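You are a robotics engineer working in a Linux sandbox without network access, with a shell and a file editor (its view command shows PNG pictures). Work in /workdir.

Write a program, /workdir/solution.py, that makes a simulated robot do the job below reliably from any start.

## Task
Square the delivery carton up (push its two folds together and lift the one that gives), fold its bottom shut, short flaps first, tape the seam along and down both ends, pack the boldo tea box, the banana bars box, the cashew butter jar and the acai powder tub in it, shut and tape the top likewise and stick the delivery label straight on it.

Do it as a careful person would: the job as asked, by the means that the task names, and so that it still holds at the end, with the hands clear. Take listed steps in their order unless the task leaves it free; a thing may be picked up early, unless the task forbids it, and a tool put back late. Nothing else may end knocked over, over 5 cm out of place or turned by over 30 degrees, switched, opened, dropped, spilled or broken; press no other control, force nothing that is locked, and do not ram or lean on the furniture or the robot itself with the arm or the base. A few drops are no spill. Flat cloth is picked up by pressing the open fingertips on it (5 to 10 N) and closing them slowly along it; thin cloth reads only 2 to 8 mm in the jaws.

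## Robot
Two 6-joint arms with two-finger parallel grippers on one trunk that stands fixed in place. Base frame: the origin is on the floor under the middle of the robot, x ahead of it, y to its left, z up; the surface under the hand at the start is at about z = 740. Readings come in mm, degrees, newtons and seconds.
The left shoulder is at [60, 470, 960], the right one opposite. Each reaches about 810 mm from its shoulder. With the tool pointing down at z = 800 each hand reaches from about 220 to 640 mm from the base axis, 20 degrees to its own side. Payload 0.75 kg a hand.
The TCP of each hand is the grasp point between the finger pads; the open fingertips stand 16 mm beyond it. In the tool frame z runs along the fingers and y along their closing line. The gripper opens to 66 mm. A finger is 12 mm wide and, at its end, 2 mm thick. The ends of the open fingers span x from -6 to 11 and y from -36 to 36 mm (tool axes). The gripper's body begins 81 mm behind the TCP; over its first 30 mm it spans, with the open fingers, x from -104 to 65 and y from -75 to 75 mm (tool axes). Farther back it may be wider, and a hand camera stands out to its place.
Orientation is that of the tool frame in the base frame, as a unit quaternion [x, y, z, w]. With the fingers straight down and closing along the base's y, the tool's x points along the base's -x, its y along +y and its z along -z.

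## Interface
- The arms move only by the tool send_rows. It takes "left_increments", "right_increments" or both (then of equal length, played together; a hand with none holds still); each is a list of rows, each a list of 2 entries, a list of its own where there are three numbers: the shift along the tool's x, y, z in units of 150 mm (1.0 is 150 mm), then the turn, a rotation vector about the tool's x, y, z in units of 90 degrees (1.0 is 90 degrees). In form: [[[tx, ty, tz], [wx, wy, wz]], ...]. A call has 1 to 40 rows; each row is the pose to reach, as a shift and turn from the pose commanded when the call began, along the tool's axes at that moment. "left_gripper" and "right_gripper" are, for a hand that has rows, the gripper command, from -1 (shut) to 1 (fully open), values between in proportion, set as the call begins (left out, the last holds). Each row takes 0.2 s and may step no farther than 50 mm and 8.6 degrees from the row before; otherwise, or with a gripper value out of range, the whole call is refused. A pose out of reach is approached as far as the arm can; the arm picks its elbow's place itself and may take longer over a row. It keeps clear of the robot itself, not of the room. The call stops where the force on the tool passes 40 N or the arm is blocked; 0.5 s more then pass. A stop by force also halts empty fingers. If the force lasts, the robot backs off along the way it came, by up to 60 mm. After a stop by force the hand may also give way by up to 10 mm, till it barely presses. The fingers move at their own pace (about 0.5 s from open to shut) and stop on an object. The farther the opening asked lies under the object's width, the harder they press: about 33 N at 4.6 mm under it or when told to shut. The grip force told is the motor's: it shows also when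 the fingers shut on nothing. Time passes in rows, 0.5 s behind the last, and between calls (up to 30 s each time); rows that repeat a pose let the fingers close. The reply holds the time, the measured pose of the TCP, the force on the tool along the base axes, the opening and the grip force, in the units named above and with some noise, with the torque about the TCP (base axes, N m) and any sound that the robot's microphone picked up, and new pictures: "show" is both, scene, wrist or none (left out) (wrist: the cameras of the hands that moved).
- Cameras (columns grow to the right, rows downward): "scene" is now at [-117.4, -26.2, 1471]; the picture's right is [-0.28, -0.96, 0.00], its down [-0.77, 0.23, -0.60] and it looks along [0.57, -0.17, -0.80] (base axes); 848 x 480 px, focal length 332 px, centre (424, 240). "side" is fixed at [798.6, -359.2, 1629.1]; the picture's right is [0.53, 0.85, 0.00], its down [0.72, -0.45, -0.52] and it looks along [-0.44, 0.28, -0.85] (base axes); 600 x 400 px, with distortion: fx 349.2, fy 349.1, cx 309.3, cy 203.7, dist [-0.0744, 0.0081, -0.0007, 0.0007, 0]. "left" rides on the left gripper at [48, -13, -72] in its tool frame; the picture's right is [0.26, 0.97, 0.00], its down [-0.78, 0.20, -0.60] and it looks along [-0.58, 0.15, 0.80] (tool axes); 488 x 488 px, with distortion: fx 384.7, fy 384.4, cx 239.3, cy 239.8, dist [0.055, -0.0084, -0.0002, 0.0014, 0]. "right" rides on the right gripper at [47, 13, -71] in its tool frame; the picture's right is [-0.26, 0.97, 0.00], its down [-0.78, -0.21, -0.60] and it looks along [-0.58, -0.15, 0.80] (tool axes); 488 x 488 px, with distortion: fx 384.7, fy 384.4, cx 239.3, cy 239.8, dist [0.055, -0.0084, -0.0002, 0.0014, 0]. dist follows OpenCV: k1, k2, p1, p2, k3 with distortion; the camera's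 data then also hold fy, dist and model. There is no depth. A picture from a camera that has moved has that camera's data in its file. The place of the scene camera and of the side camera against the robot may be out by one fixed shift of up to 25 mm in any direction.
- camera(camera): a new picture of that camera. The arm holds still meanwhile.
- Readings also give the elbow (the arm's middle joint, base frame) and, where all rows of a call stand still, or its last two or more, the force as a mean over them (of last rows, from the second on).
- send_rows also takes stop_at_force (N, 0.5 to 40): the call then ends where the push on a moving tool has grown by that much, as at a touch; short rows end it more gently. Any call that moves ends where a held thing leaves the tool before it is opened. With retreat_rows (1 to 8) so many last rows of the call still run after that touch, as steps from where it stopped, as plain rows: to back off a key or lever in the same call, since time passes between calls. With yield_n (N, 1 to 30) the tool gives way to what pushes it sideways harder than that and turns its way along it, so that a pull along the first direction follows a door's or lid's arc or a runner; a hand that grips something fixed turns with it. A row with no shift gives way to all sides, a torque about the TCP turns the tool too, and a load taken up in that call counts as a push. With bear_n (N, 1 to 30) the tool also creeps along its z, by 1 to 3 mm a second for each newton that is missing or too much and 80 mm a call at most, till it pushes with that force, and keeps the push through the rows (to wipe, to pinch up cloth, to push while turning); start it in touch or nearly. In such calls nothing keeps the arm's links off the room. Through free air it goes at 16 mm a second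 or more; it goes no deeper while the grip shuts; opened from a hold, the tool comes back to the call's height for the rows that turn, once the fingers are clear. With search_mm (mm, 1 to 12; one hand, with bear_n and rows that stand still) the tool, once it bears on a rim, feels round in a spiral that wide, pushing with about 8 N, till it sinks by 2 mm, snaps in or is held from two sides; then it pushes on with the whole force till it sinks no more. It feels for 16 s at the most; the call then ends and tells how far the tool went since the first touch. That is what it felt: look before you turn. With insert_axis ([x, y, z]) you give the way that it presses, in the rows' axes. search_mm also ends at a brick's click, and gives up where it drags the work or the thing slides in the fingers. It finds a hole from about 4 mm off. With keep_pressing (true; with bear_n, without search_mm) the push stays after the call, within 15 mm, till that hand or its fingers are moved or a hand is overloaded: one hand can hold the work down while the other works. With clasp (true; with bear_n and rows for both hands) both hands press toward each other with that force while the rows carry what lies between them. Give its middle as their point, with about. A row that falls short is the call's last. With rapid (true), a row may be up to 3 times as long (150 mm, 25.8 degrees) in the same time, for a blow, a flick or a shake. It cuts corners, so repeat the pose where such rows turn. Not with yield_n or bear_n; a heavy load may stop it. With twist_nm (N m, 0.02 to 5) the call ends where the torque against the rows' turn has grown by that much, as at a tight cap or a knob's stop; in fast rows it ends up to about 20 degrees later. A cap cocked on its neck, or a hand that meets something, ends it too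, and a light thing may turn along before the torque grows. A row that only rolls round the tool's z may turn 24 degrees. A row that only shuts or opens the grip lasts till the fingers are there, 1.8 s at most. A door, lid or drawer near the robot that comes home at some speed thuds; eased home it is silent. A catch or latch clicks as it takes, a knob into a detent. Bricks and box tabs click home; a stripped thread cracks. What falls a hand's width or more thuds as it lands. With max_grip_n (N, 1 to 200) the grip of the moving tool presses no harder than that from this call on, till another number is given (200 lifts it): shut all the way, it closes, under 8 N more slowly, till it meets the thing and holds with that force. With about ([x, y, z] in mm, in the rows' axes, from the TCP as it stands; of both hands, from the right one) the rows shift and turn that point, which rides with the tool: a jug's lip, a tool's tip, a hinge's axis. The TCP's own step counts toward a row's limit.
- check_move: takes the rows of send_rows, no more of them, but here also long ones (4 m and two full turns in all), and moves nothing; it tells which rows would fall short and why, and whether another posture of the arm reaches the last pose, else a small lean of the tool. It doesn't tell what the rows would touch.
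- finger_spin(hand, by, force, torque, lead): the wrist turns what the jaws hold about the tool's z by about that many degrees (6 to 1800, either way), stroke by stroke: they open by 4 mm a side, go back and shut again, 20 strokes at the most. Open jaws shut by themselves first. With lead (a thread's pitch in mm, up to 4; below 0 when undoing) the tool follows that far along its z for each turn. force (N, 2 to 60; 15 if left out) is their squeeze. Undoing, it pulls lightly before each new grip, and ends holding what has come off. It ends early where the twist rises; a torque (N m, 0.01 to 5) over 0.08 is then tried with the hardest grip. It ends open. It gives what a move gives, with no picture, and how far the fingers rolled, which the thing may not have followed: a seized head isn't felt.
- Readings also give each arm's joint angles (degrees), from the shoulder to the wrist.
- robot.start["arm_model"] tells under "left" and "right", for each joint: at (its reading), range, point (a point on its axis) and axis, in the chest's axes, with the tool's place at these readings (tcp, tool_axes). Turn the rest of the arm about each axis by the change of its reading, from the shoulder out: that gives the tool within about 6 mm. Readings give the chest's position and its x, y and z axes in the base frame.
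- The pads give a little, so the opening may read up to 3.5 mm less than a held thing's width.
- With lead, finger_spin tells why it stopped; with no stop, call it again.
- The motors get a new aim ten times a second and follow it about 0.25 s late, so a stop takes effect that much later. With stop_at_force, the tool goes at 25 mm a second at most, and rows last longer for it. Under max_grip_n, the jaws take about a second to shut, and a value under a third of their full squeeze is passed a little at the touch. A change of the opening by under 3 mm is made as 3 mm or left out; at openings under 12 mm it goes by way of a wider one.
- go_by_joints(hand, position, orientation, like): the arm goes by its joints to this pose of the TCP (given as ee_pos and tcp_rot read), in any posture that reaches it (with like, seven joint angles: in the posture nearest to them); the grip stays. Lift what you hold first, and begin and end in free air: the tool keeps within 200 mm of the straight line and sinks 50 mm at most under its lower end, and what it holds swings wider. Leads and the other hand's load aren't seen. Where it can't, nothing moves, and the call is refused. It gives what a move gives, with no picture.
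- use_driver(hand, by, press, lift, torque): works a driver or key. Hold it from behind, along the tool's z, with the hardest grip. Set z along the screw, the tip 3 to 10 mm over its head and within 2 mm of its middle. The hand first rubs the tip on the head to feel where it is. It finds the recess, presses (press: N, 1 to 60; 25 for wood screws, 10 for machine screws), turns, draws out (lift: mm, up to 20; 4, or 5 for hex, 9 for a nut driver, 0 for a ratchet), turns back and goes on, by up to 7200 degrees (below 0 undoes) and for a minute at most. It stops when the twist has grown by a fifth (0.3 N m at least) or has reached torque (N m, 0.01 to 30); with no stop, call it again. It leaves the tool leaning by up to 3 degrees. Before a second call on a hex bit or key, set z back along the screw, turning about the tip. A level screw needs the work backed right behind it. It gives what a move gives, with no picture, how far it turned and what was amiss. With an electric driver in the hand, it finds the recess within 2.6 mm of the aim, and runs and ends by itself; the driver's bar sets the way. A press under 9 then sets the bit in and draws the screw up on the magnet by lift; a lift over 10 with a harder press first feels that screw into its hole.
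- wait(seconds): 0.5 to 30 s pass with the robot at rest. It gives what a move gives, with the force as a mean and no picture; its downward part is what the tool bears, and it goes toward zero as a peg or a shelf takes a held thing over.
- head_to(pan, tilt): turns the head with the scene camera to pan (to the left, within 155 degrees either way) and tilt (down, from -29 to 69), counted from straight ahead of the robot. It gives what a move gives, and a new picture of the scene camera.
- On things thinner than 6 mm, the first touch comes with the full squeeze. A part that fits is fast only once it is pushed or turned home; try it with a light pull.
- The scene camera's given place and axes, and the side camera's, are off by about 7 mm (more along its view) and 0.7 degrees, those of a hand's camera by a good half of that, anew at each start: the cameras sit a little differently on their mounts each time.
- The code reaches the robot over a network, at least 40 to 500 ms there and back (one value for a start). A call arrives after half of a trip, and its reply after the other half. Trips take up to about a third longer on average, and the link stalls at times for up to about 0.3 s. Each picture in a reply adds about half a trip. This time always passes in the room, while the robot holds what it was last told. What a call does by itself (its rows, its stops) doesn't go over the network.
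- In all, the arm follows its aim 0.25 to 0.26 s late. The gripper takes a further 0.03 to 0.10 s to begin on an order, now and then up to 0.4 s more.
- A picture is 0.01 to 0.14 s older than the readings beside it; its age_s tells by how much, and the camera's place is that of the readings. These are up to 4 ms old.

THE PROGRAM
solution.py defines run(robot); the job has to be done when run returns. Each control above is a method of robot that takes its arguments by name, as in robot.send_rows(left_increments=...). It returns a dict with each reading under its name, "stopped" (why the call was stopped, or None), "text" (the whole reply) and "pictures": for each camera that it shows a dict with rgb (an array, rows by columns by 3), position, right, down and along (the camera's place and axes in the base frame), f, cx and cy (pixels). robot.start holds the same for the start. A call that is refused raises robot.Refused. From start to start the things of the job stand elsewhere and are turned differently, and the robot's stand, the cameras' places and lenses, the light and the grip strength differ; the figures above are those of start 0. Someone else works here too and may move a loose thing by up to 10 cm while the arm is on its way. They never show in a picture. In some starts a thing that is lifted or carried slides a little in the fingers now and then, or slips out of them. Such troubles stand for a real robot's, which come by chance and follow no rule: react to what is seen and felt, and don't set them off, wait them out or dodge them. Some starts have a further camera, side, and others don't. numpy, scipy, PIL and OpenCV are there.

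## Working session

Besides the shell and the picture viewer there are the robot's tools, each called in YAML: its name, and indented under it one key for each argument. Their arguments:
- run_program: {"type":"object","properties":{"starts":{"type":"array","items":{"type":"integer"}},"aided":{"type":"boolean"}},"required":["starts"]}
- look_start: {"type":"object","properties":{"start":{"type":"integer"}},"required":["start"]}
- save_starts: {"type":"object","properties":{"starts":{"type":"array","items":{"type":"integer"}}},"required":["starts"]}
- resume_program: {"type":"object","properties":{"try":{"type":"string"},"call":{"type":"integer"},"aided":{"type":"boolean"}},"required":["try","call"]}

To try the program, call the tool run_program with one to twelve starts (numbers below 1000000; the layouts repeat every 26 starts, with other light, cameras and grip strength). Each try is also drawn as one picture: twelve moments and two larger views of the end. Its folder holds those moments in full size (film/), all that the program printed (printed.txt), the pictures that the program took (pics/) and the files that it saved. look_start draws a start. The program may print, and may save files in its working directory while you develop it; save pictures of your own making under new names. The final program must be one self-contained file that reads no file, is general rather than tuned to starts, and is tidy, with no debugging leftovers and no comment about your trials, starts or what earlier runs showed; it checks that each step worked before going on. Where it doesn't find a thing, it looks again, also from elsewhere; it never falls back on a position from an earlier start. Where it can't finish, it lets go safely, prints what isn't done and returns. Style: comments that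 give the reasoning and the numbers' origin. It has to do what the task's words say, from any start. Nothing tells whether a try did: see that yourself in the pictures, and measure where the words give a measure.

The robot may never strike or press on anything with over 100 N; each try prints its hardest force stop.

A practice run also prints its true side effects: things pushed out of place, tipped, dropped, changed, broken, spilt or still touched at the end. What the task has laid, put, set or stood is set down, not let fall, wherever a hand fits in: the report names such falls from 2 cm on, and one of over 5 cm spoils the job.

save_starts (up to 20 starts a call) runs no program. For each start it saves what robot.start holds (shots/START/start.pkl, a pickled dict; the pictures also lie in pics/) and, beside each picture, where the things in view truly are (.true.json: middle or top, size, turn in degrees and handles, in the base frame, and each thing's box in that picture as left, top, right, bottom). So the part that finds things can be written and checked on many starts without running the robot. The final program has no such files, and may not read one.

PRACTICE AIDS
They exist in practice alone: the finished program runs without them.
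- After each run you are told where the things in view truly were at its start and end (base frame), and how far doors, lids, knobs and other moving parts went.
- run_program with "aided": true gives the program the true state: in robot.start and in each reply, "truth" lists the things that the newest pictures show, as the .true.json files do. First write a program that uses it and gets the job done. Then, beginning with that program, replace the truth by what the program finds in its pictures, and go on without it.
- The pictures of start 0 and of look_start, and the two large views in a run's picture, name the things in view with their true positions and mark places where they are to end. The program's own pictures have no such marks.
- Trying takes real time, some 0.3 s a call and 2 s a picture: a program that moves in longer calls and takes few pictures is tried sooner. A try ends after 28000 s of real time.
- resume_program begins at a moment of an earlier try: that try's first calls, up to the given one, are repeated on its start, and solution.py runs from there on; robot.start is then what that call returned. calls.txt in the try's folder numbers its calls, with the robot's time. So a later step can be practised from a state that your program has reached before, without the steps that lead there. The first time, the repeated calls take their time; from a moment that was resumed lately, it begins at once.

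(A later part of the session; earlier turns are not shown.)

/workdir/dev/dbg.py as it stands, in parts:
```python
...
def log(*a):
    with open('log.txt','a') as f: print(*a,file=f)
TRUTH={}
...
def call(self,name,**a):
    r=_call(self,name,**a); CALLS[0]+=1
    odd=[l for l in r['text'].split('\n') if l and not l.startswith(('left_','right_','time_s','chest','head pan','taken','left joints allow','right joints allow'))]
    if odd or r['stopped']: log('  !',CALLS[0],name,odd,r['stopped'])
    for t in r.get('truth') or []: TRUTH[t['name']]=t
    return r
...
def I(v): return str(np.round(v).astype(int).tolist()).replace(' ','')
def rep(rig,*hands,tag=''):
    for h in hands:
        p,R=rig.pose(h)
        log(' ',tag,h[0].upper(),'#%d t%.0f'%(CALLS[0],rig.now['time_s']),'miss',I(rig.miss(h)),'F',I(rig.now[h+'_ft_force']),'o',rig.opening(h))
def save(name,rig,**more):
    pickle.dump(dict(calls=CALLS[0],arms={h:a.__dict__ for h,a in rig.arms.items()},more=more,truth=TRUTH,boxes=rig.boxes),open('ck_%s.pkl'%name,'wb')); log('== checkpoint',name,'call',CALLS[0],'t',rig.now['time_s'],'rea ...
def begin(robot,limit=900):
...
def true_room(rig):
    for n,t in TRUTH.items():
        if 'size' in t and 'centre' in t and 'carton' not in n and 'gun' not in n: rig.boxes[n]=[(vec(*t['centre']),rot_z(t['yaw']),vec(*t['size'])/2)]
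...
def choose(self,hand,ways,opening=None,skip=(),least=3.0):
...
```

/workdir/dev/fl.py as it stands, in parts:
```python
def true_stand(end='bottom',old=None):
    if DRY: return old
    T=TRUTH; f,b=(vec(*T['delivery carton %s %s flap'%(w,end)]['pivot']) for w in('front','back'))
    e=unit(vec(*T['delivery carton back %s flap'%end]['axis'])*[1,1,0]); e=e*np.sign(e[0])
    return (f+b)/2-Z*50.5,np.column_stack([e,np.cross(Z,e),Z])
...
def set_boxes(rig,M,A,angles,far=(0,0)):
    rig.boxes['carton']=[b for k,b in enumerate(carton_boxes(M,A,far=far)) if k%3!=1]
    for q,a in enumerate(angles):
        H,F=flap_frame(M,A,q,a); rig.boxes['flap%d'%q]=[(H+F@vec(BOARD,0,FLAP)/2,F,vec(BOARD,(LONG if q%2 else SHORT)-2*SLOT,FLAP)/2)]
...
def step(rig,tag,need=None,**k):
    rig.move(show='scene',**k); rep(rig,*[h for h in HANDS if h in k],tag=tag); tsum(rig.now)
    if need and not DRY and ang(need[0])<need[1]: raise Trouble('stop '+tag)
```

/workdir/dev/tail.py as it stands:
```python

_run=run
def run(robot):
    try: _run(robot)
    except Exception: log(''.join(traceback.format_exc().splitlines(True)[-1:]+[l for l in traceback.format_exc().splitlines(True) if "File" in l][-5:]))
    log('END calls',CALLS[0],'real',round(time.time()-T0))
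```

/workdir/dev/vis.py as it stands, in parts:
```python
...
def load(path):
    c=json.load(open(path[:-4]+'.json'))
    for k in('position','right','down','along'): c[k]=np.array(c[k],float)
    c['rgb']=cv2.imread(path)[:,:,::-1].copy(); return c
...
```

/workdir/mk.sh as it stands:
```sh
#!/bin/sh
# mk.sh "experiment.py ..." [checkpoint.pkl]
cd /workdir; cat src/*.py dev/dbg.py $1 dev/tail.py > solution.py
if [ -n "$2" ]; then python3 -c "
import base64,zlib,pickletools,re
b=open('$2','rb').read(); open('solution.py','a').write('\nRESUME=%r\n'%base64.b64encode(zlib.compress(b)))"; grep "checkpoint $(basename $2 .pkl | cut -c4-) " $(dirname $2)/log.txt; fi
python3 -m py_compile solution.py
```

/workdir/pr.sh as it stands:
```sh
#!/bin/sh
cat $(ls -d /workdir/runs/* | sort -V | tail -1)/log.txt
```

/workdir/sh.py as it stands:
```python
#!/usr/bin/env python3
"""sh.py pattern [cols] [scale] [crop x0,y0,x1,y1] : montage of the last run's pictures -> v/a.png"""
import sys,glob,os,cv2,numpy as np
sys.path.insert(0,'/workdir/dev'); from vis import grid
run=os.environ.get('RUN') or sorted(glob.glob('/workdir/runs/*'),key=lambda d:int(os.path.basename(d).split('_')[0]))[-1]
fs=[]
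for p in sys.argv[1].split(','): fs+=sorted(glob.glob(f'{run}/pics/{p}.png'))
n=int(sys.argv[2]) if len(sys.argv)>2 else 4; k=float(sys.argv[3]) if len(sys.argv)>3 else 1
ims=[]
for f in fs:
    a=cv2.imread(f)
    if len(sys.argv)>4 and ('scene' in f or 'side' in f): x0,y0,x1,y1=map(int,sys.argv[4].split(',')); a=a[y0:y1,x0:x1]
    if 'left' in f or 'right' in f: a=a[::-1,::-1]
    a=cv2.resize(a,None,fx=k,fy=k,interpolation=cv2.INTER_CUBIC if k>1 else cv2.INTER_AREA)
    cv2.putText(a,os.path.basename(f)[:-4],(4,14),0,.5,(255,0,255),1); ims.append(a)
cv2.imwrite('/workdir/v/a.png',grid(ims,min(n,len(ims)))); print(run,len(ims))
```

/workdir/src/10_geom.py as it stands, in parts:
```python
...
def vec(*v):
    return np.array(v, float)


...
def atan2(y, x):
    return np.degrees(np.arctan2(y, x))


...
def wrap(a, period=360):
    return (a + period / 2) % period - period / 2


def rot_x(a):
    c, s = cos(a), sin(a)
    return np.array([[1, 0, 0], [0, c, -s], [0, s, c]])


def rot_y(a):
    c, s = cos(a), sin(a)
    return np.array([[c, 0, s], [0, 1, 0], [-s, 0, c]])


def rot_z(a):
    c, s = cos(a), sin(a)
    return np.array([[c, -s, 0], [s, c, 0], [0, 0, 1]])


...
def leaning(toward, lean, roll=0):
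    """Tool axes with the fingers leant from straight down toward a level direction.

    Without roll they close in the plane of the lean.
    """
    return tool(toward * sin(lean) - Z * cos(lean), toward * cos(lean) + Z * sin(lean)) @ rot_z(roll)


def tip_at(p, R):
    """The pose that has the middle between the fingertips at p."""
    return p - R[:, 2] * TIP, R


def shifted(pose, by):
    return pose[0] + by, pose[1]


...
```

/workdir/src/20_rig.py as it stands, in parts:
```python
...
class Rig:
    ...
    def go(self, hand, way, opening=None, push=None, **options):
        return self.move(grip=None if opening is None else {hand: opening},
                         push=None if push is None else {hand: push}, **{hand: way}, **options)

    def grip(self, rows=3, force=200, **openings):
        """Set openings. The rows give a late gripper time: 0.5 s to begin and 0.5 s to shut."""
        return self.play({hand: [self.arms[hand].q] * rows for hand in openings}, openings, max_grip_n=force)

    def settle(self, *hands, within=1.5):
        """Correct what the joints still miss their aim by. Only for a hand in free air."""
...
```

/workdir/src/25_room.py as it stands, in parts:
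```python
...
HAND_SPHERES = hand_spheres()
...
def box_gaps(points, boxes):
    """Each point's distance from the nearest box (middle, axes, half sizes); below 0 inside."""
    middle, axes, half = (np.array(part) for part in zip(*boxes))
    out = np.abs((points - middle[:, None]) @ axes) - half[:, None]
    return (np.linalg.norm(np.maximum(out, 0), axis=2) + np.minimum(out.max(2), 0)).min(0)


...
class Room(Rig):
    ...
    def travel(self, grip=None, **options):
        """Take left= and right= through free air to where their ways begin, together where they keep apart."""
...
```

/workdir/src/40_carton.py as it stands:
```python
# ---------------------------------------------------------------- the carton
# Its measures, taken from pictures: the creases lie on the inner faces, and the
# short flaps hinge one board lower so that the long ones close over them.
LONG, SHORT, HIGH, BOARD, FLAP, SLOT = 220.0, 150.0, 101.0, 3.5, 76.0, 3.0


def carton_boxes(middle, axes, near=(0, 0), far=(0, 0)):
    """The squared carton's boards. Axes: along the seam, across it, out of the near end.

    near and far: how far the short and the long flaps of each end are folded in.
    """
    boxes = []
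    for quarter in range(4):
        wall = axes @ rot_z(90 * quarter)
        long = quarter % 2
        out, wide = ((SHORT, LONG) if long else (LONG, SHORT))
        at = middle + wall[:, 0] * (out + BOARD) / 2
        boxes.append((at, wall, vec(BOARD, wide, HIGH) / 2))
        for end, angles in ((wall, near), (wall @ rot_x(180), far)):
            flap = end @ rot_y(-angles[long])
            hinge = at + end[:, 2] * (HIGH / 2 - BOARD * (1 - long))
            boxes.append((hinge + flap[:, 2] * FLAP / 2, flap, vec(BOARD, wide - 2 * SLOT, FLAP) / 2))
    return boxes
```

resume_program:
  try: "058_start0"
  call: 102
  aided: true

```text
start 0: the program ran to its end; ended at 273 s after 16 calls; force stops 0; side effects: none; picture: runs/060_start0/film.png
truly, at the start (base frame, mm): boldo tea box middle [259.0, 185.0, 770.0], turned 67.0 degrees; delivery carton inside top [339.0, -188.0, 818.0], turned -92.0 degrees; banana bars box middle [415.0, 50.0, 761.0], turned -15.0 degrees; cashew butter jar middle [389.0, 217.0, 773.0], turned 52.0 degrees; acai powder tub middle [558.0, -55.0, 777.0], turned 93.0 degrees; delivery label middle [535.0, 95.0, 815.0], turned -87.0 degrees; label feeder middle [561.0, 96.0, 777.0], turned -87.0 degrees; delivery carton back wall middle [379.0, -339.0, 751.0], turned to 178.0 degrees (shut 90.0, open 0.0); delivery carton back top flap middle [467.0, -342.0, 751.0], turned to 0.0 degrees (shut 90.0, open 0.0); delivery carton back bottom flap middle [290.0, -336.0, 751.0], turned to 0.0 degrees (shut 90.0, open 0.0); delivery carton left bottom flap middle [300.0, -152.0, 748.0], turned to 0.0 degrees (shut 90.0, open 0.0); delivery carton left wall middle [385.0, -154.0, 748.0], turned to 2.0 degrees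 (shut 90.0, open 0.0); delivery carton front top flap middle [472.0, -193.0, 742.0], turned to 0.0 degrees (shut 90.0, open 0.0); delivery carton front bottom flap middle [295.0, -187.0, 742.0], turned to 0.0 degrees (shut 90.0, open 0.0); delivery carton left top flap middle [470.0, -157.0, 748.0], turned to 0.0 degrees (shut 90.0, open 0.0); leaflet middle [736.0, -259.0, 873.0], turned -87.0 degrees
truly, at the end (base frame, mm): delivery carton middle [409.0, -155.0, 792.0], turned 33.0 degrees; boldo tea box middle [259.0, 185.0, 770.0], turned 67.0 degrees; delivery carton inside top [451.0, -219.0, 748.0], turned 33.0 degrees; banana bars box middle [428.0, 299.0, 761.0], turned -15.0 degrees; cashew butter jar middle [389.0, 217.0, 773.0], turned 52.0 degrees; acai powder tub middle [600.0, -35.0, 777.0], turned 92.0 degrees; delivery label middle [535.0, 95.0, 815.0], turned -87.0 degrees; delivery carton left wall middle [357.0, -280.0, 792.0], turned to 90.1 degrees (shut 90.0, open 0.0); delivery carton left top flap middle [357.0, -280.0, 877.0], turned to -0.0 degrees (shut 90.0, open 0.0); delivery carton front top flap middle [409.0, -155.0, 881.0], turned to 0.2 degrees (shut 90.0, open 0.0); delivery carton right wall middle [545.0, -159.0, 792.0], turned to 90.1 degrees (shut 90.0, open 0.0); delivery carton right top flap middle [545.0, -159.0, 877.0], turned to 0.0 degrees (shut 90.0, open 0.0); delivery carton back wall middle [492.0, -284.0, 792.0], turned to 89.9 degrees (shut 90.0, open 0.0); delivery carton back top flap middle [492.0, -284.0, 881.0], turned to 0.6 degrees (shut 90.0, open 0.0); delivery carton left bottom flap middle [389.0, -260.0, 746.0], turned to 90.0 degrees (shut 90.0, open 0.0); delivery carton right bottom flap middle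 [513.0, -179.0, 746.0], turned to 89.9 degrees (shut 90.0, open 0.0)
truly, parts that move: delivery carton back wall turns from 90 (shut) to 0 (open) degrees: 178 at the start, 89.7 to 178 on the way, 89.9 at the end; delivery carton back top flap turns from 90 (shut) to 0 (open) degrees: 0 at the start, 0 to 0.6 on the way, 0.6 at the end; delivery carton back bottom flap turns from 90 (shut) to 0 (open) degrees: 0 at the start, 0 to 90.3 on the way, 90.3 at the end; delivery carton left bottom flap turns from 90 (shut) to 0 (open) degrees: 0 at the start, 0 to 90 on the way, 90 at the end; delivery carton left wall turns from 90 (shut) to 0 (open) degrees: 2 at the start, 2 to 90.3 on the way, 90.1 at the end; delivery carton front top flap turns from 90 (shut) to 0 (open) degrees: 0 at the start, 0 to 0.2 on the way, 0.2 at the end; delivery carton front bottom flap turns from 90 (shut) to 0 (open) degrees: 0 at the start, 0 to 90.3 on the way, 90.3 at the end; delivery carton left top flap turns from 90 (shut) to 0 (open) degrees: 0 at the start, 0 to 0 on the way, -0 at the end
```

```bash
cd /workdir && ./pr.sh
```

```text
  k1 L #110 t256 miss [-2,-1,-1] F [-9,11,2] o 66.0
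  k1 R #110 t256 miss [2,-4,0] F [4,-6,3] o 66.0
  TRUE  in[455, -136, 911] y167 C[473, -61, 867] y167 tilt90 W=90 B:l90,r90,f90,b90 T:l0,r0,f?,b? 
   aim [454,-130,866]
  k2 L #111 t257 miss [-4,-1,-2] F [3,-1,-8] o 66.0
  k2 R #111 t257 miss [1,-3,2] F [17,-5,-8] o 66.0
  TRUE  in[453, -134, 936] y167 C[470, -60, 891] y167 tilt89 W=90 B:l90,r90,f90,b90 T:l0,r0,f?,b? 
   aim [454,-130,892]
  k3 L #112 t260 miss [-4,-3,-1] F [-10,13,5] o 66.0
  k3 R #112 t260 miss [3,-4,1] F [5,-7,-2] o 66.0
  TRUE  in[484, -157, 987] y156 C[469, -85, 938] y156 tilt77 W=90 B:l90,r?,f90,b90 T:l0,r0,f0,b? 
   aim [453,-153,955]
  k5 L #113 t262 miss [5,4,0] F [-4,14,5] o 66.0
  k5 R #113 t262 miss [-1,1,-3] F [8,-8,-15] o 66.0
  TRUE  in[497, -180, 948] y69 C[453, -107, 924] y69 tilt67 W=90 B:l90,r?,f90,b90 T:l0,r0,f0,b? 
   aim [452,-180,955]
  k7 L #114 t266 miss [3,3,0] F [0,11,2] o 66.0
  k7 R #114 t266 miss [-4,3,0] F [-4,-8,-7] o 66.0
  TRUE  in[448, -218, 912] y30 C[410, -152, 958] y30 tilt91 W=90 B:l90,r?,f90,b? T:l0,r0,f0,b0 
   aim [450,-220,955]
  k10 L #115 t268 miss [2,4,3] F [-4,15,6] o 66.0
  k10 R #115 t268 miss [-4,3,1] F [-10,-7,4] o 66.0
  TRUE  in[448, -217, 778] y31 C[410, -152, 825] y31 tilt92 W=90 B:l90,r90,f90,b? T:l0,r0,f0,b? 
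   aim [450,-220,819]
  k11 L #116 t270 miss [3,3,2] F [-3,14,5] o 66.0
  k11 R #116 t270 miss [-4,3,-1] F [-10,-8,6] o 66.0
  TRUE  in[449, -217, 751] y31 C[411, -152, 799] y31 tilt92 W=90 B:l90,r89,f90,b? T:l0,r0,f0,b? 
   aim [450,-220,794]
  off L #118 t272 miss [1,2,1] F [10,-10,-9] o 65.7
  off R #118 t272 miss [-1,2,2] F [6,-2,-8] o 65.7
  TRUE  in[451, -219, 748] y33 C[409, -155, 792] y33 tilt90 W=90 B:l90,r89,f?,b? T:l0,r0,f0,b0 
== checkpoint up call 118 t 272.5 real 138
END calls 118 real 138
```

```bash
cd /workdir
ls runs/060_start0/pics runs/060_start0/film; ./sh.py '*scene' 4 1 200,60,680,420
```

```text
runs/060_start0/film:
00_208s.png
01_222s.png
02_234s.png
03_252s.png
04_256s.png
05_257s.png
06_262s.png
07_266s.png
08_268s.png
09_270s.png
10_272s.png
11_273s.png

runs/060_start0/pics:
155_scene.json
155_scene.png
156_scene.json
156_scene.png
157_scene.json
157_scene.png
158_scene.json
158_scene.png
159_scene.json
159_scene.png
160_scene.json
160_scene.png
161_scene.json
161_scene.png
163_scene.json
163_scene.png
/workdir/runs/060_start0 8
```

View /workdir/v/a.png

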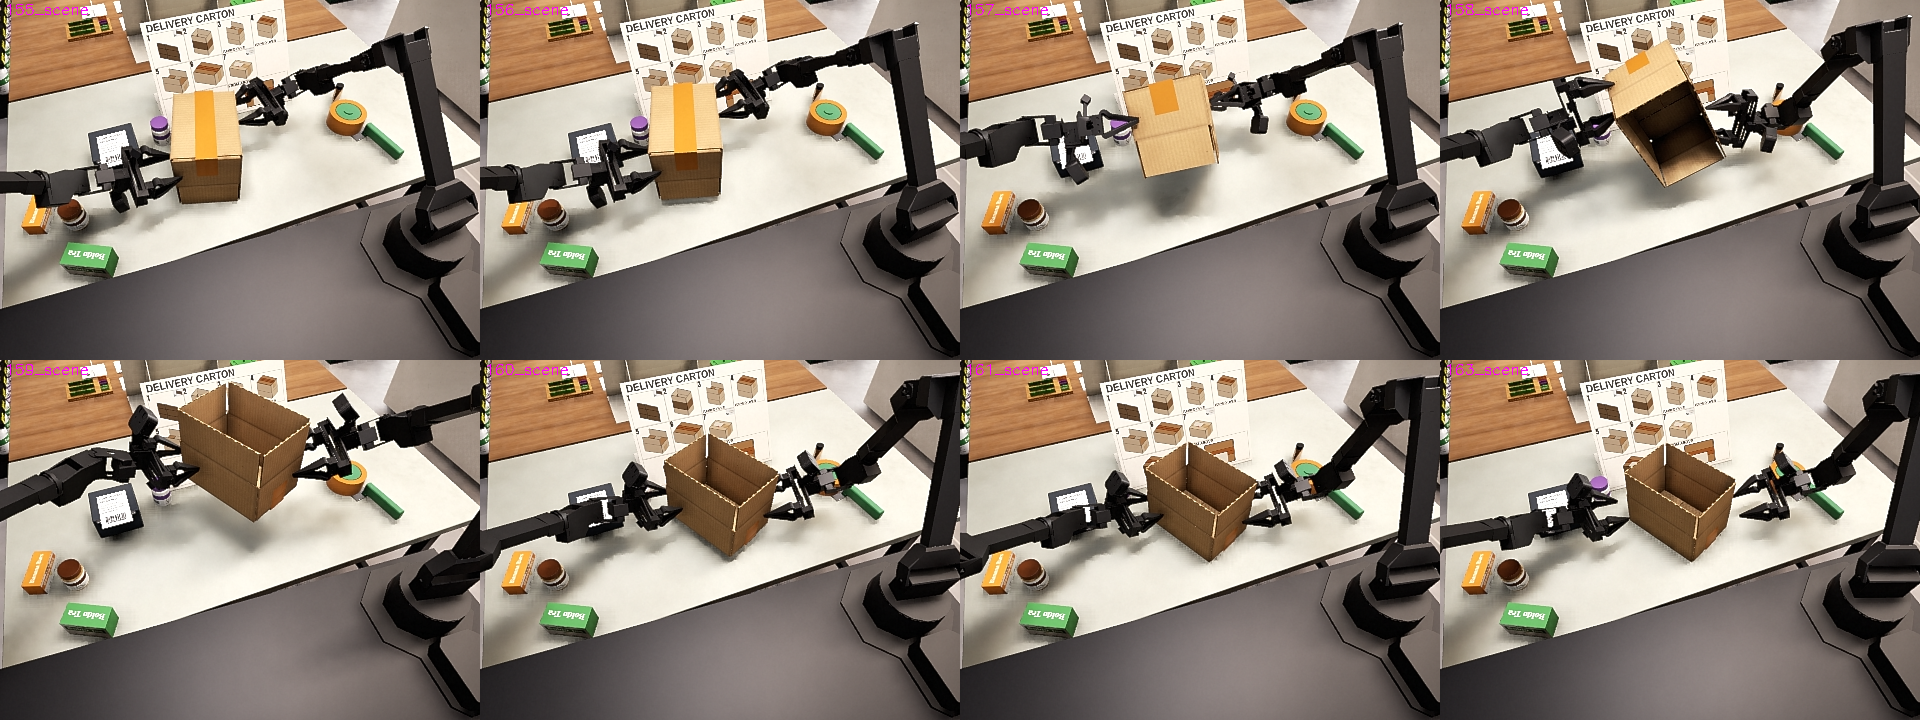

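```bash
cd /workdir
cat > dev/pk0.py <<'E'
exec(''.join(open('/workdir/src/'+f).read() for f in('10_geom.py','20_rig.py','25_room.py','40_carton.py')))
from scipy.optimize import differential_evolution
np.set_printoptions(precision=1,suppress=True,linewidth=170)
B=carton_boxes(vec(0,0,740+BOARD+HIGH/2),np.eye(3),far=(90,90))
def gap(pose,o):
    p,R=pose; s=HAND_SPHERES
    return min((box_gaps(p+Z*u+(s[:,:3]+s[:,4:]*Y*o/2)@R.T,B)-s[:,3]).min() for u in(0,15,30,50))
for name,w,h in(('tea',50,60),('banana',45,42)):
  for deep,drop,edge in((16,2,40),(16,8,40),(16,14,40),(16,8,34)):
    def f(v):
        lean,tilt,off,y,yaw=v; T=rot_z(yaw)@rot_y(-tilt)
        return -gap(tip_at(vec(edge,y,747+drop)+T@vec(w/2,off,h-deep),T@leaning(Y,lean,-90)),w+10)+.05*tilt+.03*off
    r=differential_evolution(f,[(0,40),(0,24),(0,25),(0,16),(0,.01)],seed=0,maxiter=30,popsize=8,polish=False); print(name,deep,drop,edge,r.x,round(-r.fun+.05*r.x[1]+.03*r.x[2],1))
for name,w,h in(('jar',54,66),('tub',52,75)):
  for deep in(14,20,26):
    r=differential_evolution(lambda v:-gap(tip_at(vec(0,v[1],749+h-deep),leaning(Y,v[0],-90)),64),[(0,40),(28,38)],seed=0,maxiter=20,polish=False); print(name,deep,r.x,-r.fun)
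E
python3 dev/pk0.py; python3 - <<'E'
import json
for t in json.load(open('/workdir/shots/0/pics/000_scene.true.json'))['things']:
    if 'carton' not in t['name'] or 'inside' in t['name']: print(t)
E
```

```text
tea 16 2 40 [27.7 17.1 24.8 15.6  0. ] 7.8
tea 16 8 40 [26.  17.8 24.9 16.   0. ] 10.2
tea 16 14 40 [23.3 18.5 24.8 15.7  0. ] 13.0
tea 16 8 34 [25.5 15.6 24.9 15.9  0. ] 10.8
banana 16 2 40 [24.1 13.4 10.7 15.3  0. ] -2.5
banana 16 8 40 [25.5 14.9 15.3 15.6  0. ] 0.5
banana 16 14 40 [26.5 16.4 21.6 13.3  0. ] 3.8
banana 16 8 34 [25.5 12.5 15.3 15.8  0. ] 1.1
jar 14 [ 8.9 38. ] 10.575635052300271
jar 20 [25.2 37.9] 8.319286801935728
jar 26 [27.2 38. ] 6.029857796652443
tub 14 [ 8.7 38. ] 17.36629694247506
tub 20 [21.3 38. ] 13.11515349597294
tub 26 [24. 38.] 9.728224197362536
{'name': 'boldo tea box', 'centre': [259.0, 185.0, 770.0], 'size': [100.0, 50.0, 60.0], 'yaw': 67.0, 'tilt': 0, 'foot_top_z': [740.0, 800.0], 'box': [259, 302, 319, 338]}
{'name': 'delivery carton inside', 'top': [339.0, -188.0, 818.0], 'size': [208.0, 138.0], 'yaw': -92.0}
{'name': 'banana bars box', 'centre': [415.0, 50.0, 761.0], 'size': [100.0, 45.0, 42.0], 'yaw': -15.0, 'tilt': 0, 'foot_top_z': [740.0, 782.0], 'box': [329, 232, 354, 274]}
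{'name': 'cashew butter jar', 'centre': [389.0, 217.0, 773.0], 'size': [54.0, 54.0, 66.0], 'yaw': 52.0, 'tilt': 0, 'foot_top_z': [740.0, 806.0], 'box': [257, 259, 289, 291]}
{'name': 'acai powder tub', 'centre': [558.0, -55.0, 777.0], 'size': [52.0, 52.0, 75.0], 'yaw': 93.0, 'tilt': 0, 'foot_top_z': [740.0, 815.0], 'box': [360, 185, 381, 215]}
{'name': 'delivery label', 'centre': [535.0, 95.0, 815.0], 'size': [76.0, 114.0, 0.0], 'yaw': -87.0, 'tilt': 0, 'foot_top_z': [814.0, 816.0], 'box': [298, 199, 326, 229]}
{'name': 'label feeder', 'centre': [561.0, 96.0, 777.0], 'size': [120.0, 118.0, 75.0], 'yaw': -87.0, 'tilt': 0, 'foot_top_z': [740.0, 815.0], 'box': [290, 189, 344, 238]}
{'name': 'leaflet', 'centre': [736.0, -259.0, 873.0], 'size': [420.0, 193.0, 265.0], 'yaw': -87.0, 'tilt': 0, 'foot_top_z': [740.0, 1005.0], 'box': [340, 61, 492, 190]}
```

```bash
cd /workdir && python3 - <<'E'
s=open('dev/pk0.py').read()
exec(s[:s.index("for name,w,h in(('tea'")])
for name,w,h,deep,edge,P in(('tea',50,60,20,42,(0,8,14)),('banana',45,42,16,34,(12,16,20))):
  for pitch in P:
    def f(v):
        lean,tilt,off,y=v; T=rot_x(pitch)@rot_y(-tilt)
        return -gap(tip_at(vec(edge,y-50,749)+T@vec(w/2,50+off,h-deep),T@leaning(Y,lean,-90)),w+10)+.05*tilt+.03*off
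    r=differential_evolution(f,[(0,40),(0,24),(0,22),(0,17)],seed=0,maxiter=30,popsize=8,polish=False); print(name,pitch,r.x,round(-r.fun+.05*r.x[1]+.03*r.x[2],1))
E
```

```text
tea 0 [26.9 17.1 20.8 16. ] 5.0
tea 8 [13.  16.6 22.  16.8] 7.3
tea 14 [ 1.2 16.7 22.  16.9] 9.4
banana 12 [11.4 12.7 21.9 17. ] 3.5
banana 16 [ 4.2 12.4 22.  16.9] 4.2
banana 20 [ 0.1 10.1  0.3  2.6] -1.4
```

```bash
cd /workdir && sed -i 's/^STRETCH = 598.0  # .*/STRETCH = 585.0  # shoulder to wrist at most; nearer the straight arm'"'"'s 606, friction reads as 40 N/' src/10_geom.py && cat > dev/pk.py <<'E'
NAMES={'tea':'boldo tea box','banana':'banana bars box','jar':'cashew butter jar','tub':'acai powder tub'}
def true_good(k):
    t=TRUTH[NAMES[k]]; return vec(*t['centre']),rot_z(t['yaw']),vec(*t['size'])
def steer(rig,S,goal,az):
    M,A=S; az0=atan2(A[1,0],A[0,0]); ways=[]
    for side,lean,roll in itertools.product((-1,1),(0,15,-15),(90,-90)):
        def at(u,z):
            B=rot_z(az0+(az-az0)*u); return tip_at(M+(vec(*goal,M[2])-M)*u+B@vec(0,side*(SHORT+BOARD)/2,HIGH/2+36+z),B@leaning(X,lean,roll))
        ways.append([at(0,65),at(0,0)]+[at(u,3) for u in(.25,.5,.75,1)]+[at(1,65)])
    w=rig.choose('right',ways,36,('flap1','flap3'))
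    rig.travel(right=w,grip=dict(right=36)); rig.go('right',w[1],pace=20); rig.grip(right=0,rows=4)
    step(rig,'steer',right=w[2:-1],pace=12); rig.grip(right=36); step(rig,'let',right=w[-1])
    return true_stand('top',(vec(*goal,M[2]),rot_z(az)))
def transfer(rig,k,spot,yaws):
    c,A,size=true_good(k); d=vec(*spot,c[2]); g=Z*(size[2]/2-min(28,size[2]-16)); ways=[]
    for lean,yaw,roll in itertools.product((45,35,55,20),yaws,(-90,90)):
        for a in(range(-90,91,30) if size[0]==size[1] else(0,180)):
            R=leaning(rot_z(a)@(X if size[0]==size[1] else A[:,0]),lean,roll); R2=leaning(rot_z(yaw)@X,lean,roll)
            ways.append([tip_at(c+g+Z*z,R) for z in(70,0,95)]+[tip_at(d+g+Z*z,R2) for z in(95,15,1,70)])
    w=rig.choose('left',ways,66,(NAMES[k],))
    rig.travel(left=w,grip=dict(left=66)); rig.settle('left'); rig.go('left',w[1],pace=20); rig.grip(left=0,force=24,rows=6); rep(rig,'left',tag=k)
    rig.go('left',w[2:6],pace=[25,35,25,6]); rig.grip(left=66); rig.go('left',[w[6],shifted(w[6],vec(0,200,80))],show='scene')
    if DRY: TRUTH[NAMES[k]].update(centre=d,yaw=atan2(*w[6][1][1::-1,2]))
    log('  put',*true_good(k)[:1],TRUTH[NAMES[k]]['yaw']); true_room(rig)
PACK={'tea':(20,20,13,8,16,-42,16),'banana':(16,20,6,15,12,34,16),'jar':(17,0,22,0,0,-4,-37),'tub':(22,0,22,0,0,-4,37)}
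def pack(rig,k,S):
    M,A=S; c,B,(l,w,h)=true_good(k); deep,off,lean,pitch,tilt,edge,y=PACK[k]; s=np.sign(edge); floor=vec(M[0],M[1],749); ways=[]
    if l==w: end=tip_at(floor+A@vec(edge,y,h-deep),A@leaning(Y*np.sign(y),lean,-90)); U=[rot_z(a)@X for a in range(0,100,20)]
    else:
        T=rot_x(pitch)@rot_y(-tilt*s); end=tip_at(floor+A@(vec(edge,y-50,0)+T@vec(s*w/2,50+off,h-deep)),A@T@leaning(Y,lean,-90)); U=[B[:,0],-B[:,0]]
    W=rig.choose('right',[[tip_at(c+u*off+Z*(h/2-deep+z),leaning(u,lean,-90)) for z in(60,0,100)] for u in U],66,(NAMES[k],))
    rig.travel(right=W,grip=dict(right=66)); rig.settle('right'); rig.go('right',W[1],pace=20); rig.grip(right=0,force=24,rows=6); rep(rig,'right',tag=k)
    del rig.boxes[NAMES[k]]; p,R=W[1]
    rig.held['right']=np.array([(*R.T@(c+B@vec(x,0,0)-p),36,0) for x in((0,) if l==w else(-25,25))]); rig.arms['right'].load=.1
    rig.go('right',W[2],pace=25)
    keep=rig.held['right']; rig.held['right']=keep[:0]; W=rig.choose('right',[[shifted(end,Z*z) for z in(205,50,0)]],w+10,least=-8); rig.held['right']=keep
    rig.travel(right=W); rig.go('right',W[1],pace=25); rig.settle('right'); step(rig,'in',right=W[2],pace=10); log('   ',TRUTH[NAMES[k]])
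    rig.held['right']=keep[:0]; rig.arms['right'].load=0
    rig.grip(right=w+10); step(rig,'out',right=[W[1],W[0]],pace=[15,35],); 
    if not DRY:
        rig.call('camera',camera='right'); S=true_stand('top')
        for j in PACK:
            t=TRUTH[NAMES[j]]; log('   ',j,I(S[1].T@(vec(*t['centre'])-S[0])),round(wrap(t['yaw']-atan2(*S[1][1::-1,0])-90,180)),t['tilt'])
            if j==k: break
    set_boxes(rig,*S,(0,)*4,(90,90)); return S
E
cat > dev/e32.py <<'E'
def run(robot):
    rig,m=begin(robot,1800); S=true_stand('top',m['S']); set_boxes(rig,*S,(0,)*4,(90,90)); true_room(rig)
    rig.go('left',shifted(rig.arms['left'].aim,vec(0,200,100)))
    S=steer(rig,S,(440,-200),-30); set_boxes(rig,*S,(0,)*4,(90,90)); save('steered',rig,S=S)
    for k in PACK:
        if k!='tub': transfer(rig,k,(370,10),(-90,-100,-80))
        else:
            c,_,_=true_good(k); g=c+10*Z; d=vec(370,10,g[2])
            w=rig.choose('right',[[(p,leaning(rot_z(a+b)@X,l,r)) for p,b in((g+60*Z,0),(g,0),(g+170*Z-50*Y-50*X,0),(d+170*Z,40),(d,40),(d+70*Z,40))] for l in(35,40,45,50) for a in(40,25,55) for r in(90,-90)],66,('acai powder tub','table','leaflet'))
        for j in PACK:
            if j==k: break
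            rig.boxes.pop(NAMES[j],None)
        S=pack(rig,k,S); save(k,rig,S=S)
E
./mk.sh "dev/fl.py dev/pk.py dev/e32.py" runs/060_start0/ck_up.pkl && time ./dry.py
```

```text
== checkpoint up call 118 t 272.5 real 138
  chose right [5] of 12 gap 12 [ 25.  37.  55.  -3. 103. -11.]
== checkpoint steered call 127 t 19.799999999999997 real 0
  chose left [13] of 48 gap 18 [  35.    9.  131. -128.  -46.   63.]
  put [370.  10. 770.] -90.0
  chose right [1] of 2 gap 21 [ 56.  46.  59.   8.  65. -37.]
  chose right [0] of 1 gap 5 [ 32.  13.  84.  25.  73. -32.]
    {'name': 'boldo tea box', 'centre': array([370.,  10., 770.]), 'size': [100.0, 50.0, 60.0], 'yaw': np.float64(-90.0), 'tilt': 0, 'foot_top_z': [740.0, 800.0]}
== checkpoint tea call 142 t 53.999999999999986 real 2
  chose left [11] of 48 gap 13 [ 22.  54.  58.   6. 113.   7.]
  put [370.  10. 761.] -80.0
  chose right [1] of 2 gap 26 [ 57.  52.  48.   4.  75. -44.]
  chose right [0] of 1 gap 1 [ 32.  13.  85.  -1.  58. -27.]
    {'name': 'banana bars box', 'centre': array([370.,  10., 761.]), 'size': [100.0, 45.0, 42.0], 'yaw': np.float64(-80.0), 'tilt': 0, 'foot_top_z': [740.0, 782.0]}
== checkpoint banana call 159 t 94.99999999999999 real 2
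  chose left [7] of 168 gap 35 [ 17.  18. 122.  66.  48.  57.]
  put [370.  10. 773.] -90.0
  chose right [0] of 5 gap 28 [ 64.  42.  66. -22.  64.  73.]
  chose right [0] of 1 gap 8 [ 38.  31.  56.  -9. 113. 156.]
    {'name': 'cashew butter jar', 'centre': array([370.,  10., 773.]), 'size': [54.0, 54.0, 66.0], 'yaw': np.float64(-90.0), 'tilt': 0, 'foot_top_z': [740.0, 806.0]}
== checkpoint jar call 174 t 128.4 real 3
  gaps right 24 of 24 [-32. -32. -29. -29. -26. -22. -18. -14.]
    carton [ 54.  40. 119. 130.  -5.  37.]
    flap1 [40.  4. 57. 63. -4.  4.]
    flap2 [106.  72. 117.  65. -14.  -5.]
sol.Trouble: the right hand has no room or reach for its next move
  File "solution.py", line 817, in run
  File "solution.py", line 809, in run
  File "solution.py", line 666, in choose
  File "solution.py", line 468, in choose

END calls 174 real 3

real	0m3.905s
user	0m4.036s
sys	0m0.059s
```

```bash
cd /workdir && cat > dev/e32.py <<'E'
def run(robot):
    rig,m=begin(robot,1800); S=true_stand('top',m['S']); set_boxes(rig,*S,(0,)*4,(90,90)); true_room(rig)
    rig.go('left',shifted(rig.arms['left'].aim,vec(0,200,100)))
    S=steer(rig,S,(440,-200),-30); set_boxes(rig,*S,(0,)*4,(90,90)); save('steered',rig,S=S)
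    for k in PACK:
        transfer(rig,k,(370,10),(-90,-100,-80,-60))
        for j in PACK:
            if j==k: break
            rig.boxes.pop(NAMES[j],None)
        S=pack(rig,k,S); save(k,rig,S=S)
E
sed -i 's/itertools.product((45,35,55,20),yaws/itertools.product((45,35,55,20,62),yaws/; s/range(-90,91,30)/range(-90,31,15)/' dev/pk.py
./mk.sh "dev/fl.py dev/pk.py dev/e32.py" runs/060_start0/ck_up.pkl && time ./dry.py | tail -12 | cut -c1-150
```

```text
== checkpoint up call 118 t 272.5 real 138
  gaps left 59 of 360 [-28. -28. -28. -28. -28. -28. -18. -13.]
    delivery label [46.  1. 70. 93. 30. 20. 72.]
    label feeder [ 42. -13.  67. 107.  48.  42.  88.]
sol.Trouble: the left hand has no room or reach for its next move
  File "solution.py", line 814, in run
  File "solution.py", line 806, in run
  File "solution.py", line 775, in transfer
  File "solution.py", line 666, in choose
  File "solution.py", line 468, in choose

END calls 174 real 4

real	0m4.475s
user	0m4.606s
sys	0m0.077s
```

```bash
cd /workdir && cat > dev/e32.py <<'E'
def run(robot):
    rig,m=begin(robot,1800); S=true_stand('top',m['S']); set_boxes(rig,*S,(0,)*4,(90,90)); true_room(rig)
    rig.go('left',shifted(rig.arms['left'].aim,vec(0,200,100)))
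    S=steer(rig,S,(430,-240),-30); set_boxes(rig,*S,(0,)*4,(90,90)); save('steered',rig,S=S)
    for k in PACK:
        if k!='tub': transfer(rig,k,(370,0),(-90,-100,-80,-60))
        else:
            c,_,_=true_good(k); g=c+10*Z; d=vec(400,0,g[2])
            w=rig.choose('right',[[(p,leaning(rot_z(a+b)@X,l,r)) for p,b in((g+60*Z,0),(g,0),(g+120*Z-50*X,0),(d+120*Z,20),(d,20),(d+70*Z,20))] for l in(35,40,45,50) for a in(40,25,55) for r in(90,-90)],66,('acai powder tub','table','leaflet'))
            rig.travel(right=w,grip=dict(right=66)); rig.go('right',w[1],pace=25); rig.grip(right=0,force=24,rows=6); rig.go('right',w[2:5],pace=25); rig.grip(right=66); rig.go('right',w[5],show='both')
            if DRY: TRUTH[NAMES[k]]['centre']=d-10*Z
            true_room(rig)
        for j in PACK:
            if j==k: break
            rig.boxes.pop(NAMES[j],None)
        S=pack(rig,k,S); save(k,rig,S=S)
E
./mk.sh "dev/fl.py dev/pk.py dev/e32.py" runs/060_start0/ck_up.pkl && time ./dry.py | tail -8 | cut -c1-150
```

```text
== checkpoint up call 118 t 272.5 real 138
== checkpoint jar call 174 t 129.60000000000002 real 3
  chose right [9] of 24 gap 11 [ 42.  55.  50. -18.  37.  28.]
  chose right [2] of 5 gap 29 [56. 36. 76. -8. 47. 21.]
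  chose right [0] of 1 gap 11 [ 29.   7.  91.  12.  63. -34.]
    {'name': 'acai powder tub', 'centre': array([400.,   0., 777.]), 'size': [52.0, 52.0, 75.0], 'yaw': 92.0, 'tilt': 0, 'foot_top_z': [740.0, 815.0]}
== checkpoint tub call 189 t 162.00000000000006 real 4
END calls 189 real 4

real	0m4.178s
user	0m4.281s
sys	0m0.059s
```

resume_program:
  try: "060_start0"
  call: 118
  aided: true

```text
start 0: the program ran to its end; ended at 449 s after 86 calls; force stops 0; side effects: banana bars box was let fall 2 cm into its place; picture: runs/061_start0/film.png
truly, at the start (base frame, mm): boldo tea box middle [259.0, 185.0, 770.0], turned 67.0 degrees; delivery carton inside top [339.0, -188.0, 818.0], turned -92.0 degrees; banana bars box middle [415.0, 50.0, 761.0], turned -15.0 degrees; cashew butter jar middle [389.0, 217.0, 773.0], turned 52.0 degrees; acai powder tub middle [558.0, -55.0, 777.0], turned 93.0 degrees; delivery label middle [535.0, 95.0, 815.0], turned -87.0 degrees; label feeder middle [561.0, 96.0, 777.0], turned -87.0 degrees; delivery carton back wall middle [379.0, -339.0, 751.0], turned to 178.0 degrees (shut 90.0, open 0.0); delivery carton back top flap middle [467.0, -342.0, 751.0], turned to 0.0 degrees (shut 90.0, open 0.0); delivery carton back bottom flap middle [290.0, -336.0, 751.0], turned to 0.0 degrees (shut 90.0, open 0.0); delivery carton left bottom flap middle [300.0, -152.0, 748.0], turned to 0.0 degrees (shut 90.0, open 0.0); delivery carton left wall middle [385.0, -154.0, 748.0], turned to 2.0 degrees (shut 90.0, open 0.0); delivery carton front top flap middle [472.0, -193.0, 742.0], turned to 0.0 degrees (shut 90.0, open 0.0); delivery carton front bottom flap middle [295.0, -187.0, 742.0], turned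 to 0.0 degrees (shut 90.0, open 0.0); delivery carton left top flap middle [470.0, -157.0, 748.0], turned to 0.0 degrees (shut 90.0, open 0.0); leaflet middle [736.0, -259.0, 873.0], turned -87.0 degrees
truly, at the end (base frame, mm): delivery carton middle [471.0, -178.0, 792.0], turned -30.0 degrees; boldo tea box middle [383.0, -196.0, 777.0], turned 57.0 degrees; delivery carton inside top [432.0, -244.0, 748.0], turned -30.0 degrees; banana bars box middle [490.0, -258.0, 768.0], turned 61.0 degrees; cashew butter jar middle [408.0, -280.0, 777.0], turned -129.0 degrees; acai powder tub middle [450.0, -214.0, 781.0], turned 131.0 degrees; delivery label middle [535.0, 95.0, 815.0], turned -87.0 degrees; delivery carton front top flap middle [471.0, -178.0, 881.0], turned to -0.7 degrees (shut 90.0, open 0.0); delivery carton back top flap middle [394.0, -310.0, 881.0], turned to 0.6 degrees (shut 90.0, open 0.0); delivery carton left top flap middle [335.0, -188.0, 877.0], turned to 0.0 degrees (shut 90.0, open 0.0); delivery carton right top flap middle [529.0, -300.0, 877.0], turned to -0.0 degrees (shut 90.0, open 0.0); delivery carton back wall middle [393.0, -311.0, 792.0], turned to 89.9 degrees (shut 90.0, open 0.0); delivery carton left wall middle [335.0, -188.0, 792.0], turned to 90.1 degrees (shut 90.0, open 0.0); delivery carton right wall middle [529.0, -301.0, 792.0], turned to 90.1 degrees (shut 90.0, open 0.0); label feeder middle [561.0, 96.0, 777.0], turned -87.0 degrees; delivery carton front bottom flap middle [452.0, -211.0, 742.0], turned to 90.2 degrees (shut 90.0, open 0.0)
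truly, parts that move: delivery carton back wall turns from 90 (shut) to 0 (open) degrees: 178 at the start, 89.7 to 178 on the way, 89.9 at the end; delivery carton back top flap turns from 90 (shut) to 0 (open) degrees: 0 at the start, 0 to 0.6 on the way, 0.6 at the end; delivery carton back bottom flap turns from 90 (shut) to 0 (open) degrees: 0 at the start, 0 to 90.3 on the way, 90.2 at the end; delivery carton left bottom flap turns from 90 (shut) to 0 (open) degrees: 0 at the start, 0 to 90 on the way, 89.9 at the end; delivery carton left wall turns from 90 (shut) to 0 (open) degrees: 2 at the start, 2 to 90.3 on the way, 90.1 at the end; delivery carton front top flap turns from 90 (shut) to 0 (open) degrees: 0 at the start, -0.7 to 2.1 on the way, -0.7 at the end; delivery carton front bottom flap turns from 90 (shut) to 0 (open) degrees: 0 at the start, 0 to 90.3 on the way, 90.2 at the end; delivery carton left top flap turns from 90 (shut) to 0 (open) degrees: 0 at the start, 0 to 0 on the way, 0 at the end
```

```bash
cd /workdir && ./pr.sh | cut -c1-170
```

```text
  steer R #125 t288 miss [-1,-2,-1] F [-9,-9,-2] o 2.3
  TRUE  in[433, -244, 749] y-30 C[471, -178, 795] y-30 tilt91 W=90 B:l89,r?,f90,b? T:l0,r0,f0,b0 
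  let R #127 t292 miss [0,-1,1] F [1,1,-5] o 36.3
  TRUE  in[433, -244, 748] y-30 C[471, -178, 792] y-30 tilt90 W=90 B:l?,r?,f90,b? T:l0,r0,f0,b0 
== checkpoint steered call 127 t 292.3 real 121
  tea L #132 t301 miss [-2,-2,1] F [-4,1,5] o 48.0
  put [370.   1. 770.] 89.0
  tea R #138 t316 miss [-3,-2,-3] F [3,6,4] o 47.9
  in R #143 t326 miss [-1,0,0] F [2,1,4] o 47.9
  TRUE  in[433, -244, 748] y-30 C[471, -178, 792] y-30 tilt90 W=90 B:l89,r89,f90,b90 T:l0,r?,f0,b0 
    {'name': 'boldo tea box', 'centre': [391.0, -206.0, 795.0], 'size': [100.0, 50.0, 60.0], 'yaw': 60.0, 'tilt': 18, 'foot_top_z': [752.0, 838.0]}
  out R #145 t330 miss [-2,-1,0] F [1,1,-5] o 59.8
  TRUE  in[433, -244, 748] y-30 C[471, -178, 792] y-30 tilt90 W=90 B:l89,r?,f?,b? T:l0,r0,f0,b0 
    tea [-61,16,-16] 0 0
== checkpoint tea call 146 t 330.2 real 200
  banana L #151 t344 miss [1,-1,1] F [10,-5,4] o 43.8
  put [372.  -7. 761.] 100.0
  banana R #159 t361 miss [-2,-1,-2] F [-4,-8,4] o 43.8
  in R #164 t371 miss [0,0,0] F [1,2,3] o 43.7
  TRUE  in[433, -244, 748] y-30 C[471, -178, 792] y-30 tilt90 W=90 B:l89,r89,f90,b90 T:l?,r0,f0,b0 
    {'name': 'banana bars box', 'centre': [485.0, -263.0, 790.0], 'size': [100.0, 45.0, 42.0], 'yaw': 60.0, 'tilt': 20, 'foot_top_z': [752.0, 828.0]}
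  out R #166 t375 miss [1,-1,-1] F [1,1,-5] o 54.7
  TRUE  in[432, -244, 748] y-30 C[471, -178, 792] y-30 tilt90 W=90 B:l?,r89,f?,b? T:l0,r0,f0,b0 
    tea [-61,16,-16] 0 0
    banana [57,17,-24] 1 0
== checkpoint banana call 167 t 375.0 real 287
  jar L #171 t381 miss [-2,-1,-2] F [-5,1,4] o 53.4
  put [368.   4. 773.] 51.0
  jar R #179 t396 miss [-2,-2,-2] F [-6,-8,3] o 52.9
  in R #185 t410 miss [-1,1,0] F [1,2,3] o 52.9
  TRUE  in[432, -244, 748] y-30 C[471, -178, 792] y-30 tilt90 W=90 B:l89,r89,f90,b90 T:l?,r?,f0,b0 
    {'name': 'cashew butter jar', 'centre': [409.0, -279.0, 785.0], 'size': [54.0, 54.0, 66.0], 'yaw': -129.0, 'tilt': 0, 'foot_top_z': [751.0, 818.0]}
  out R #187 t414 miss [-1,0,1] F [2,1,-5] o 63.9
  TRUE  in[432, -244, 748] y-30 C[471, -178, 792] y-30 tilt90 W=90 B:l?,r?,f?,b90 T:l0,r0,f0,b0 
    tea [-67,17,-16] -3 0
    banana [57,17,-24] 1 0
    jar [-3,-43,-16] -9 0
== checkpoint jar call 188 t 413.8 real 365
  tub R #197 t436 miss [1,-2,0] F [-1,-2,4] o 49.0
  in R #201 t444 miss [0,-1,0] F [1,0,3] o 49.0
  TRUE  in[432, -244, 748] y-30 C[471, -178, 792] y-30 tilt90 W=90 B:l89,r89,f90,b90 T:l?,r?,f0,b0 
    {'name': 'acai powder tub', 'centre': [449.0, -214.0, 786.0], 'size': [52.0, 52.0, 75.0], 'yaw': 131.0, 'tilt': 0, 'foot_top_z': [749.0, 824.0]}
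  out R #203 t449 miss [0,-1,0] F [2,0,-6] o 61.9
  TRUE  in[432, -244, 748] y-30 C[471, -178, 792] y-30 tilt90 W=90 B:l?,r?,f90,b? T:l0,r0,f0,b0 
    tea [-67,17,-16] -3 0
    banana [57,17,-24] 1 0
    jar [-3,-43,-16] -9 0
    tub [0,35,-12] 71 0
== checkpoint tub call 204 t 448.8 real 438
END calls 204 real 438
```

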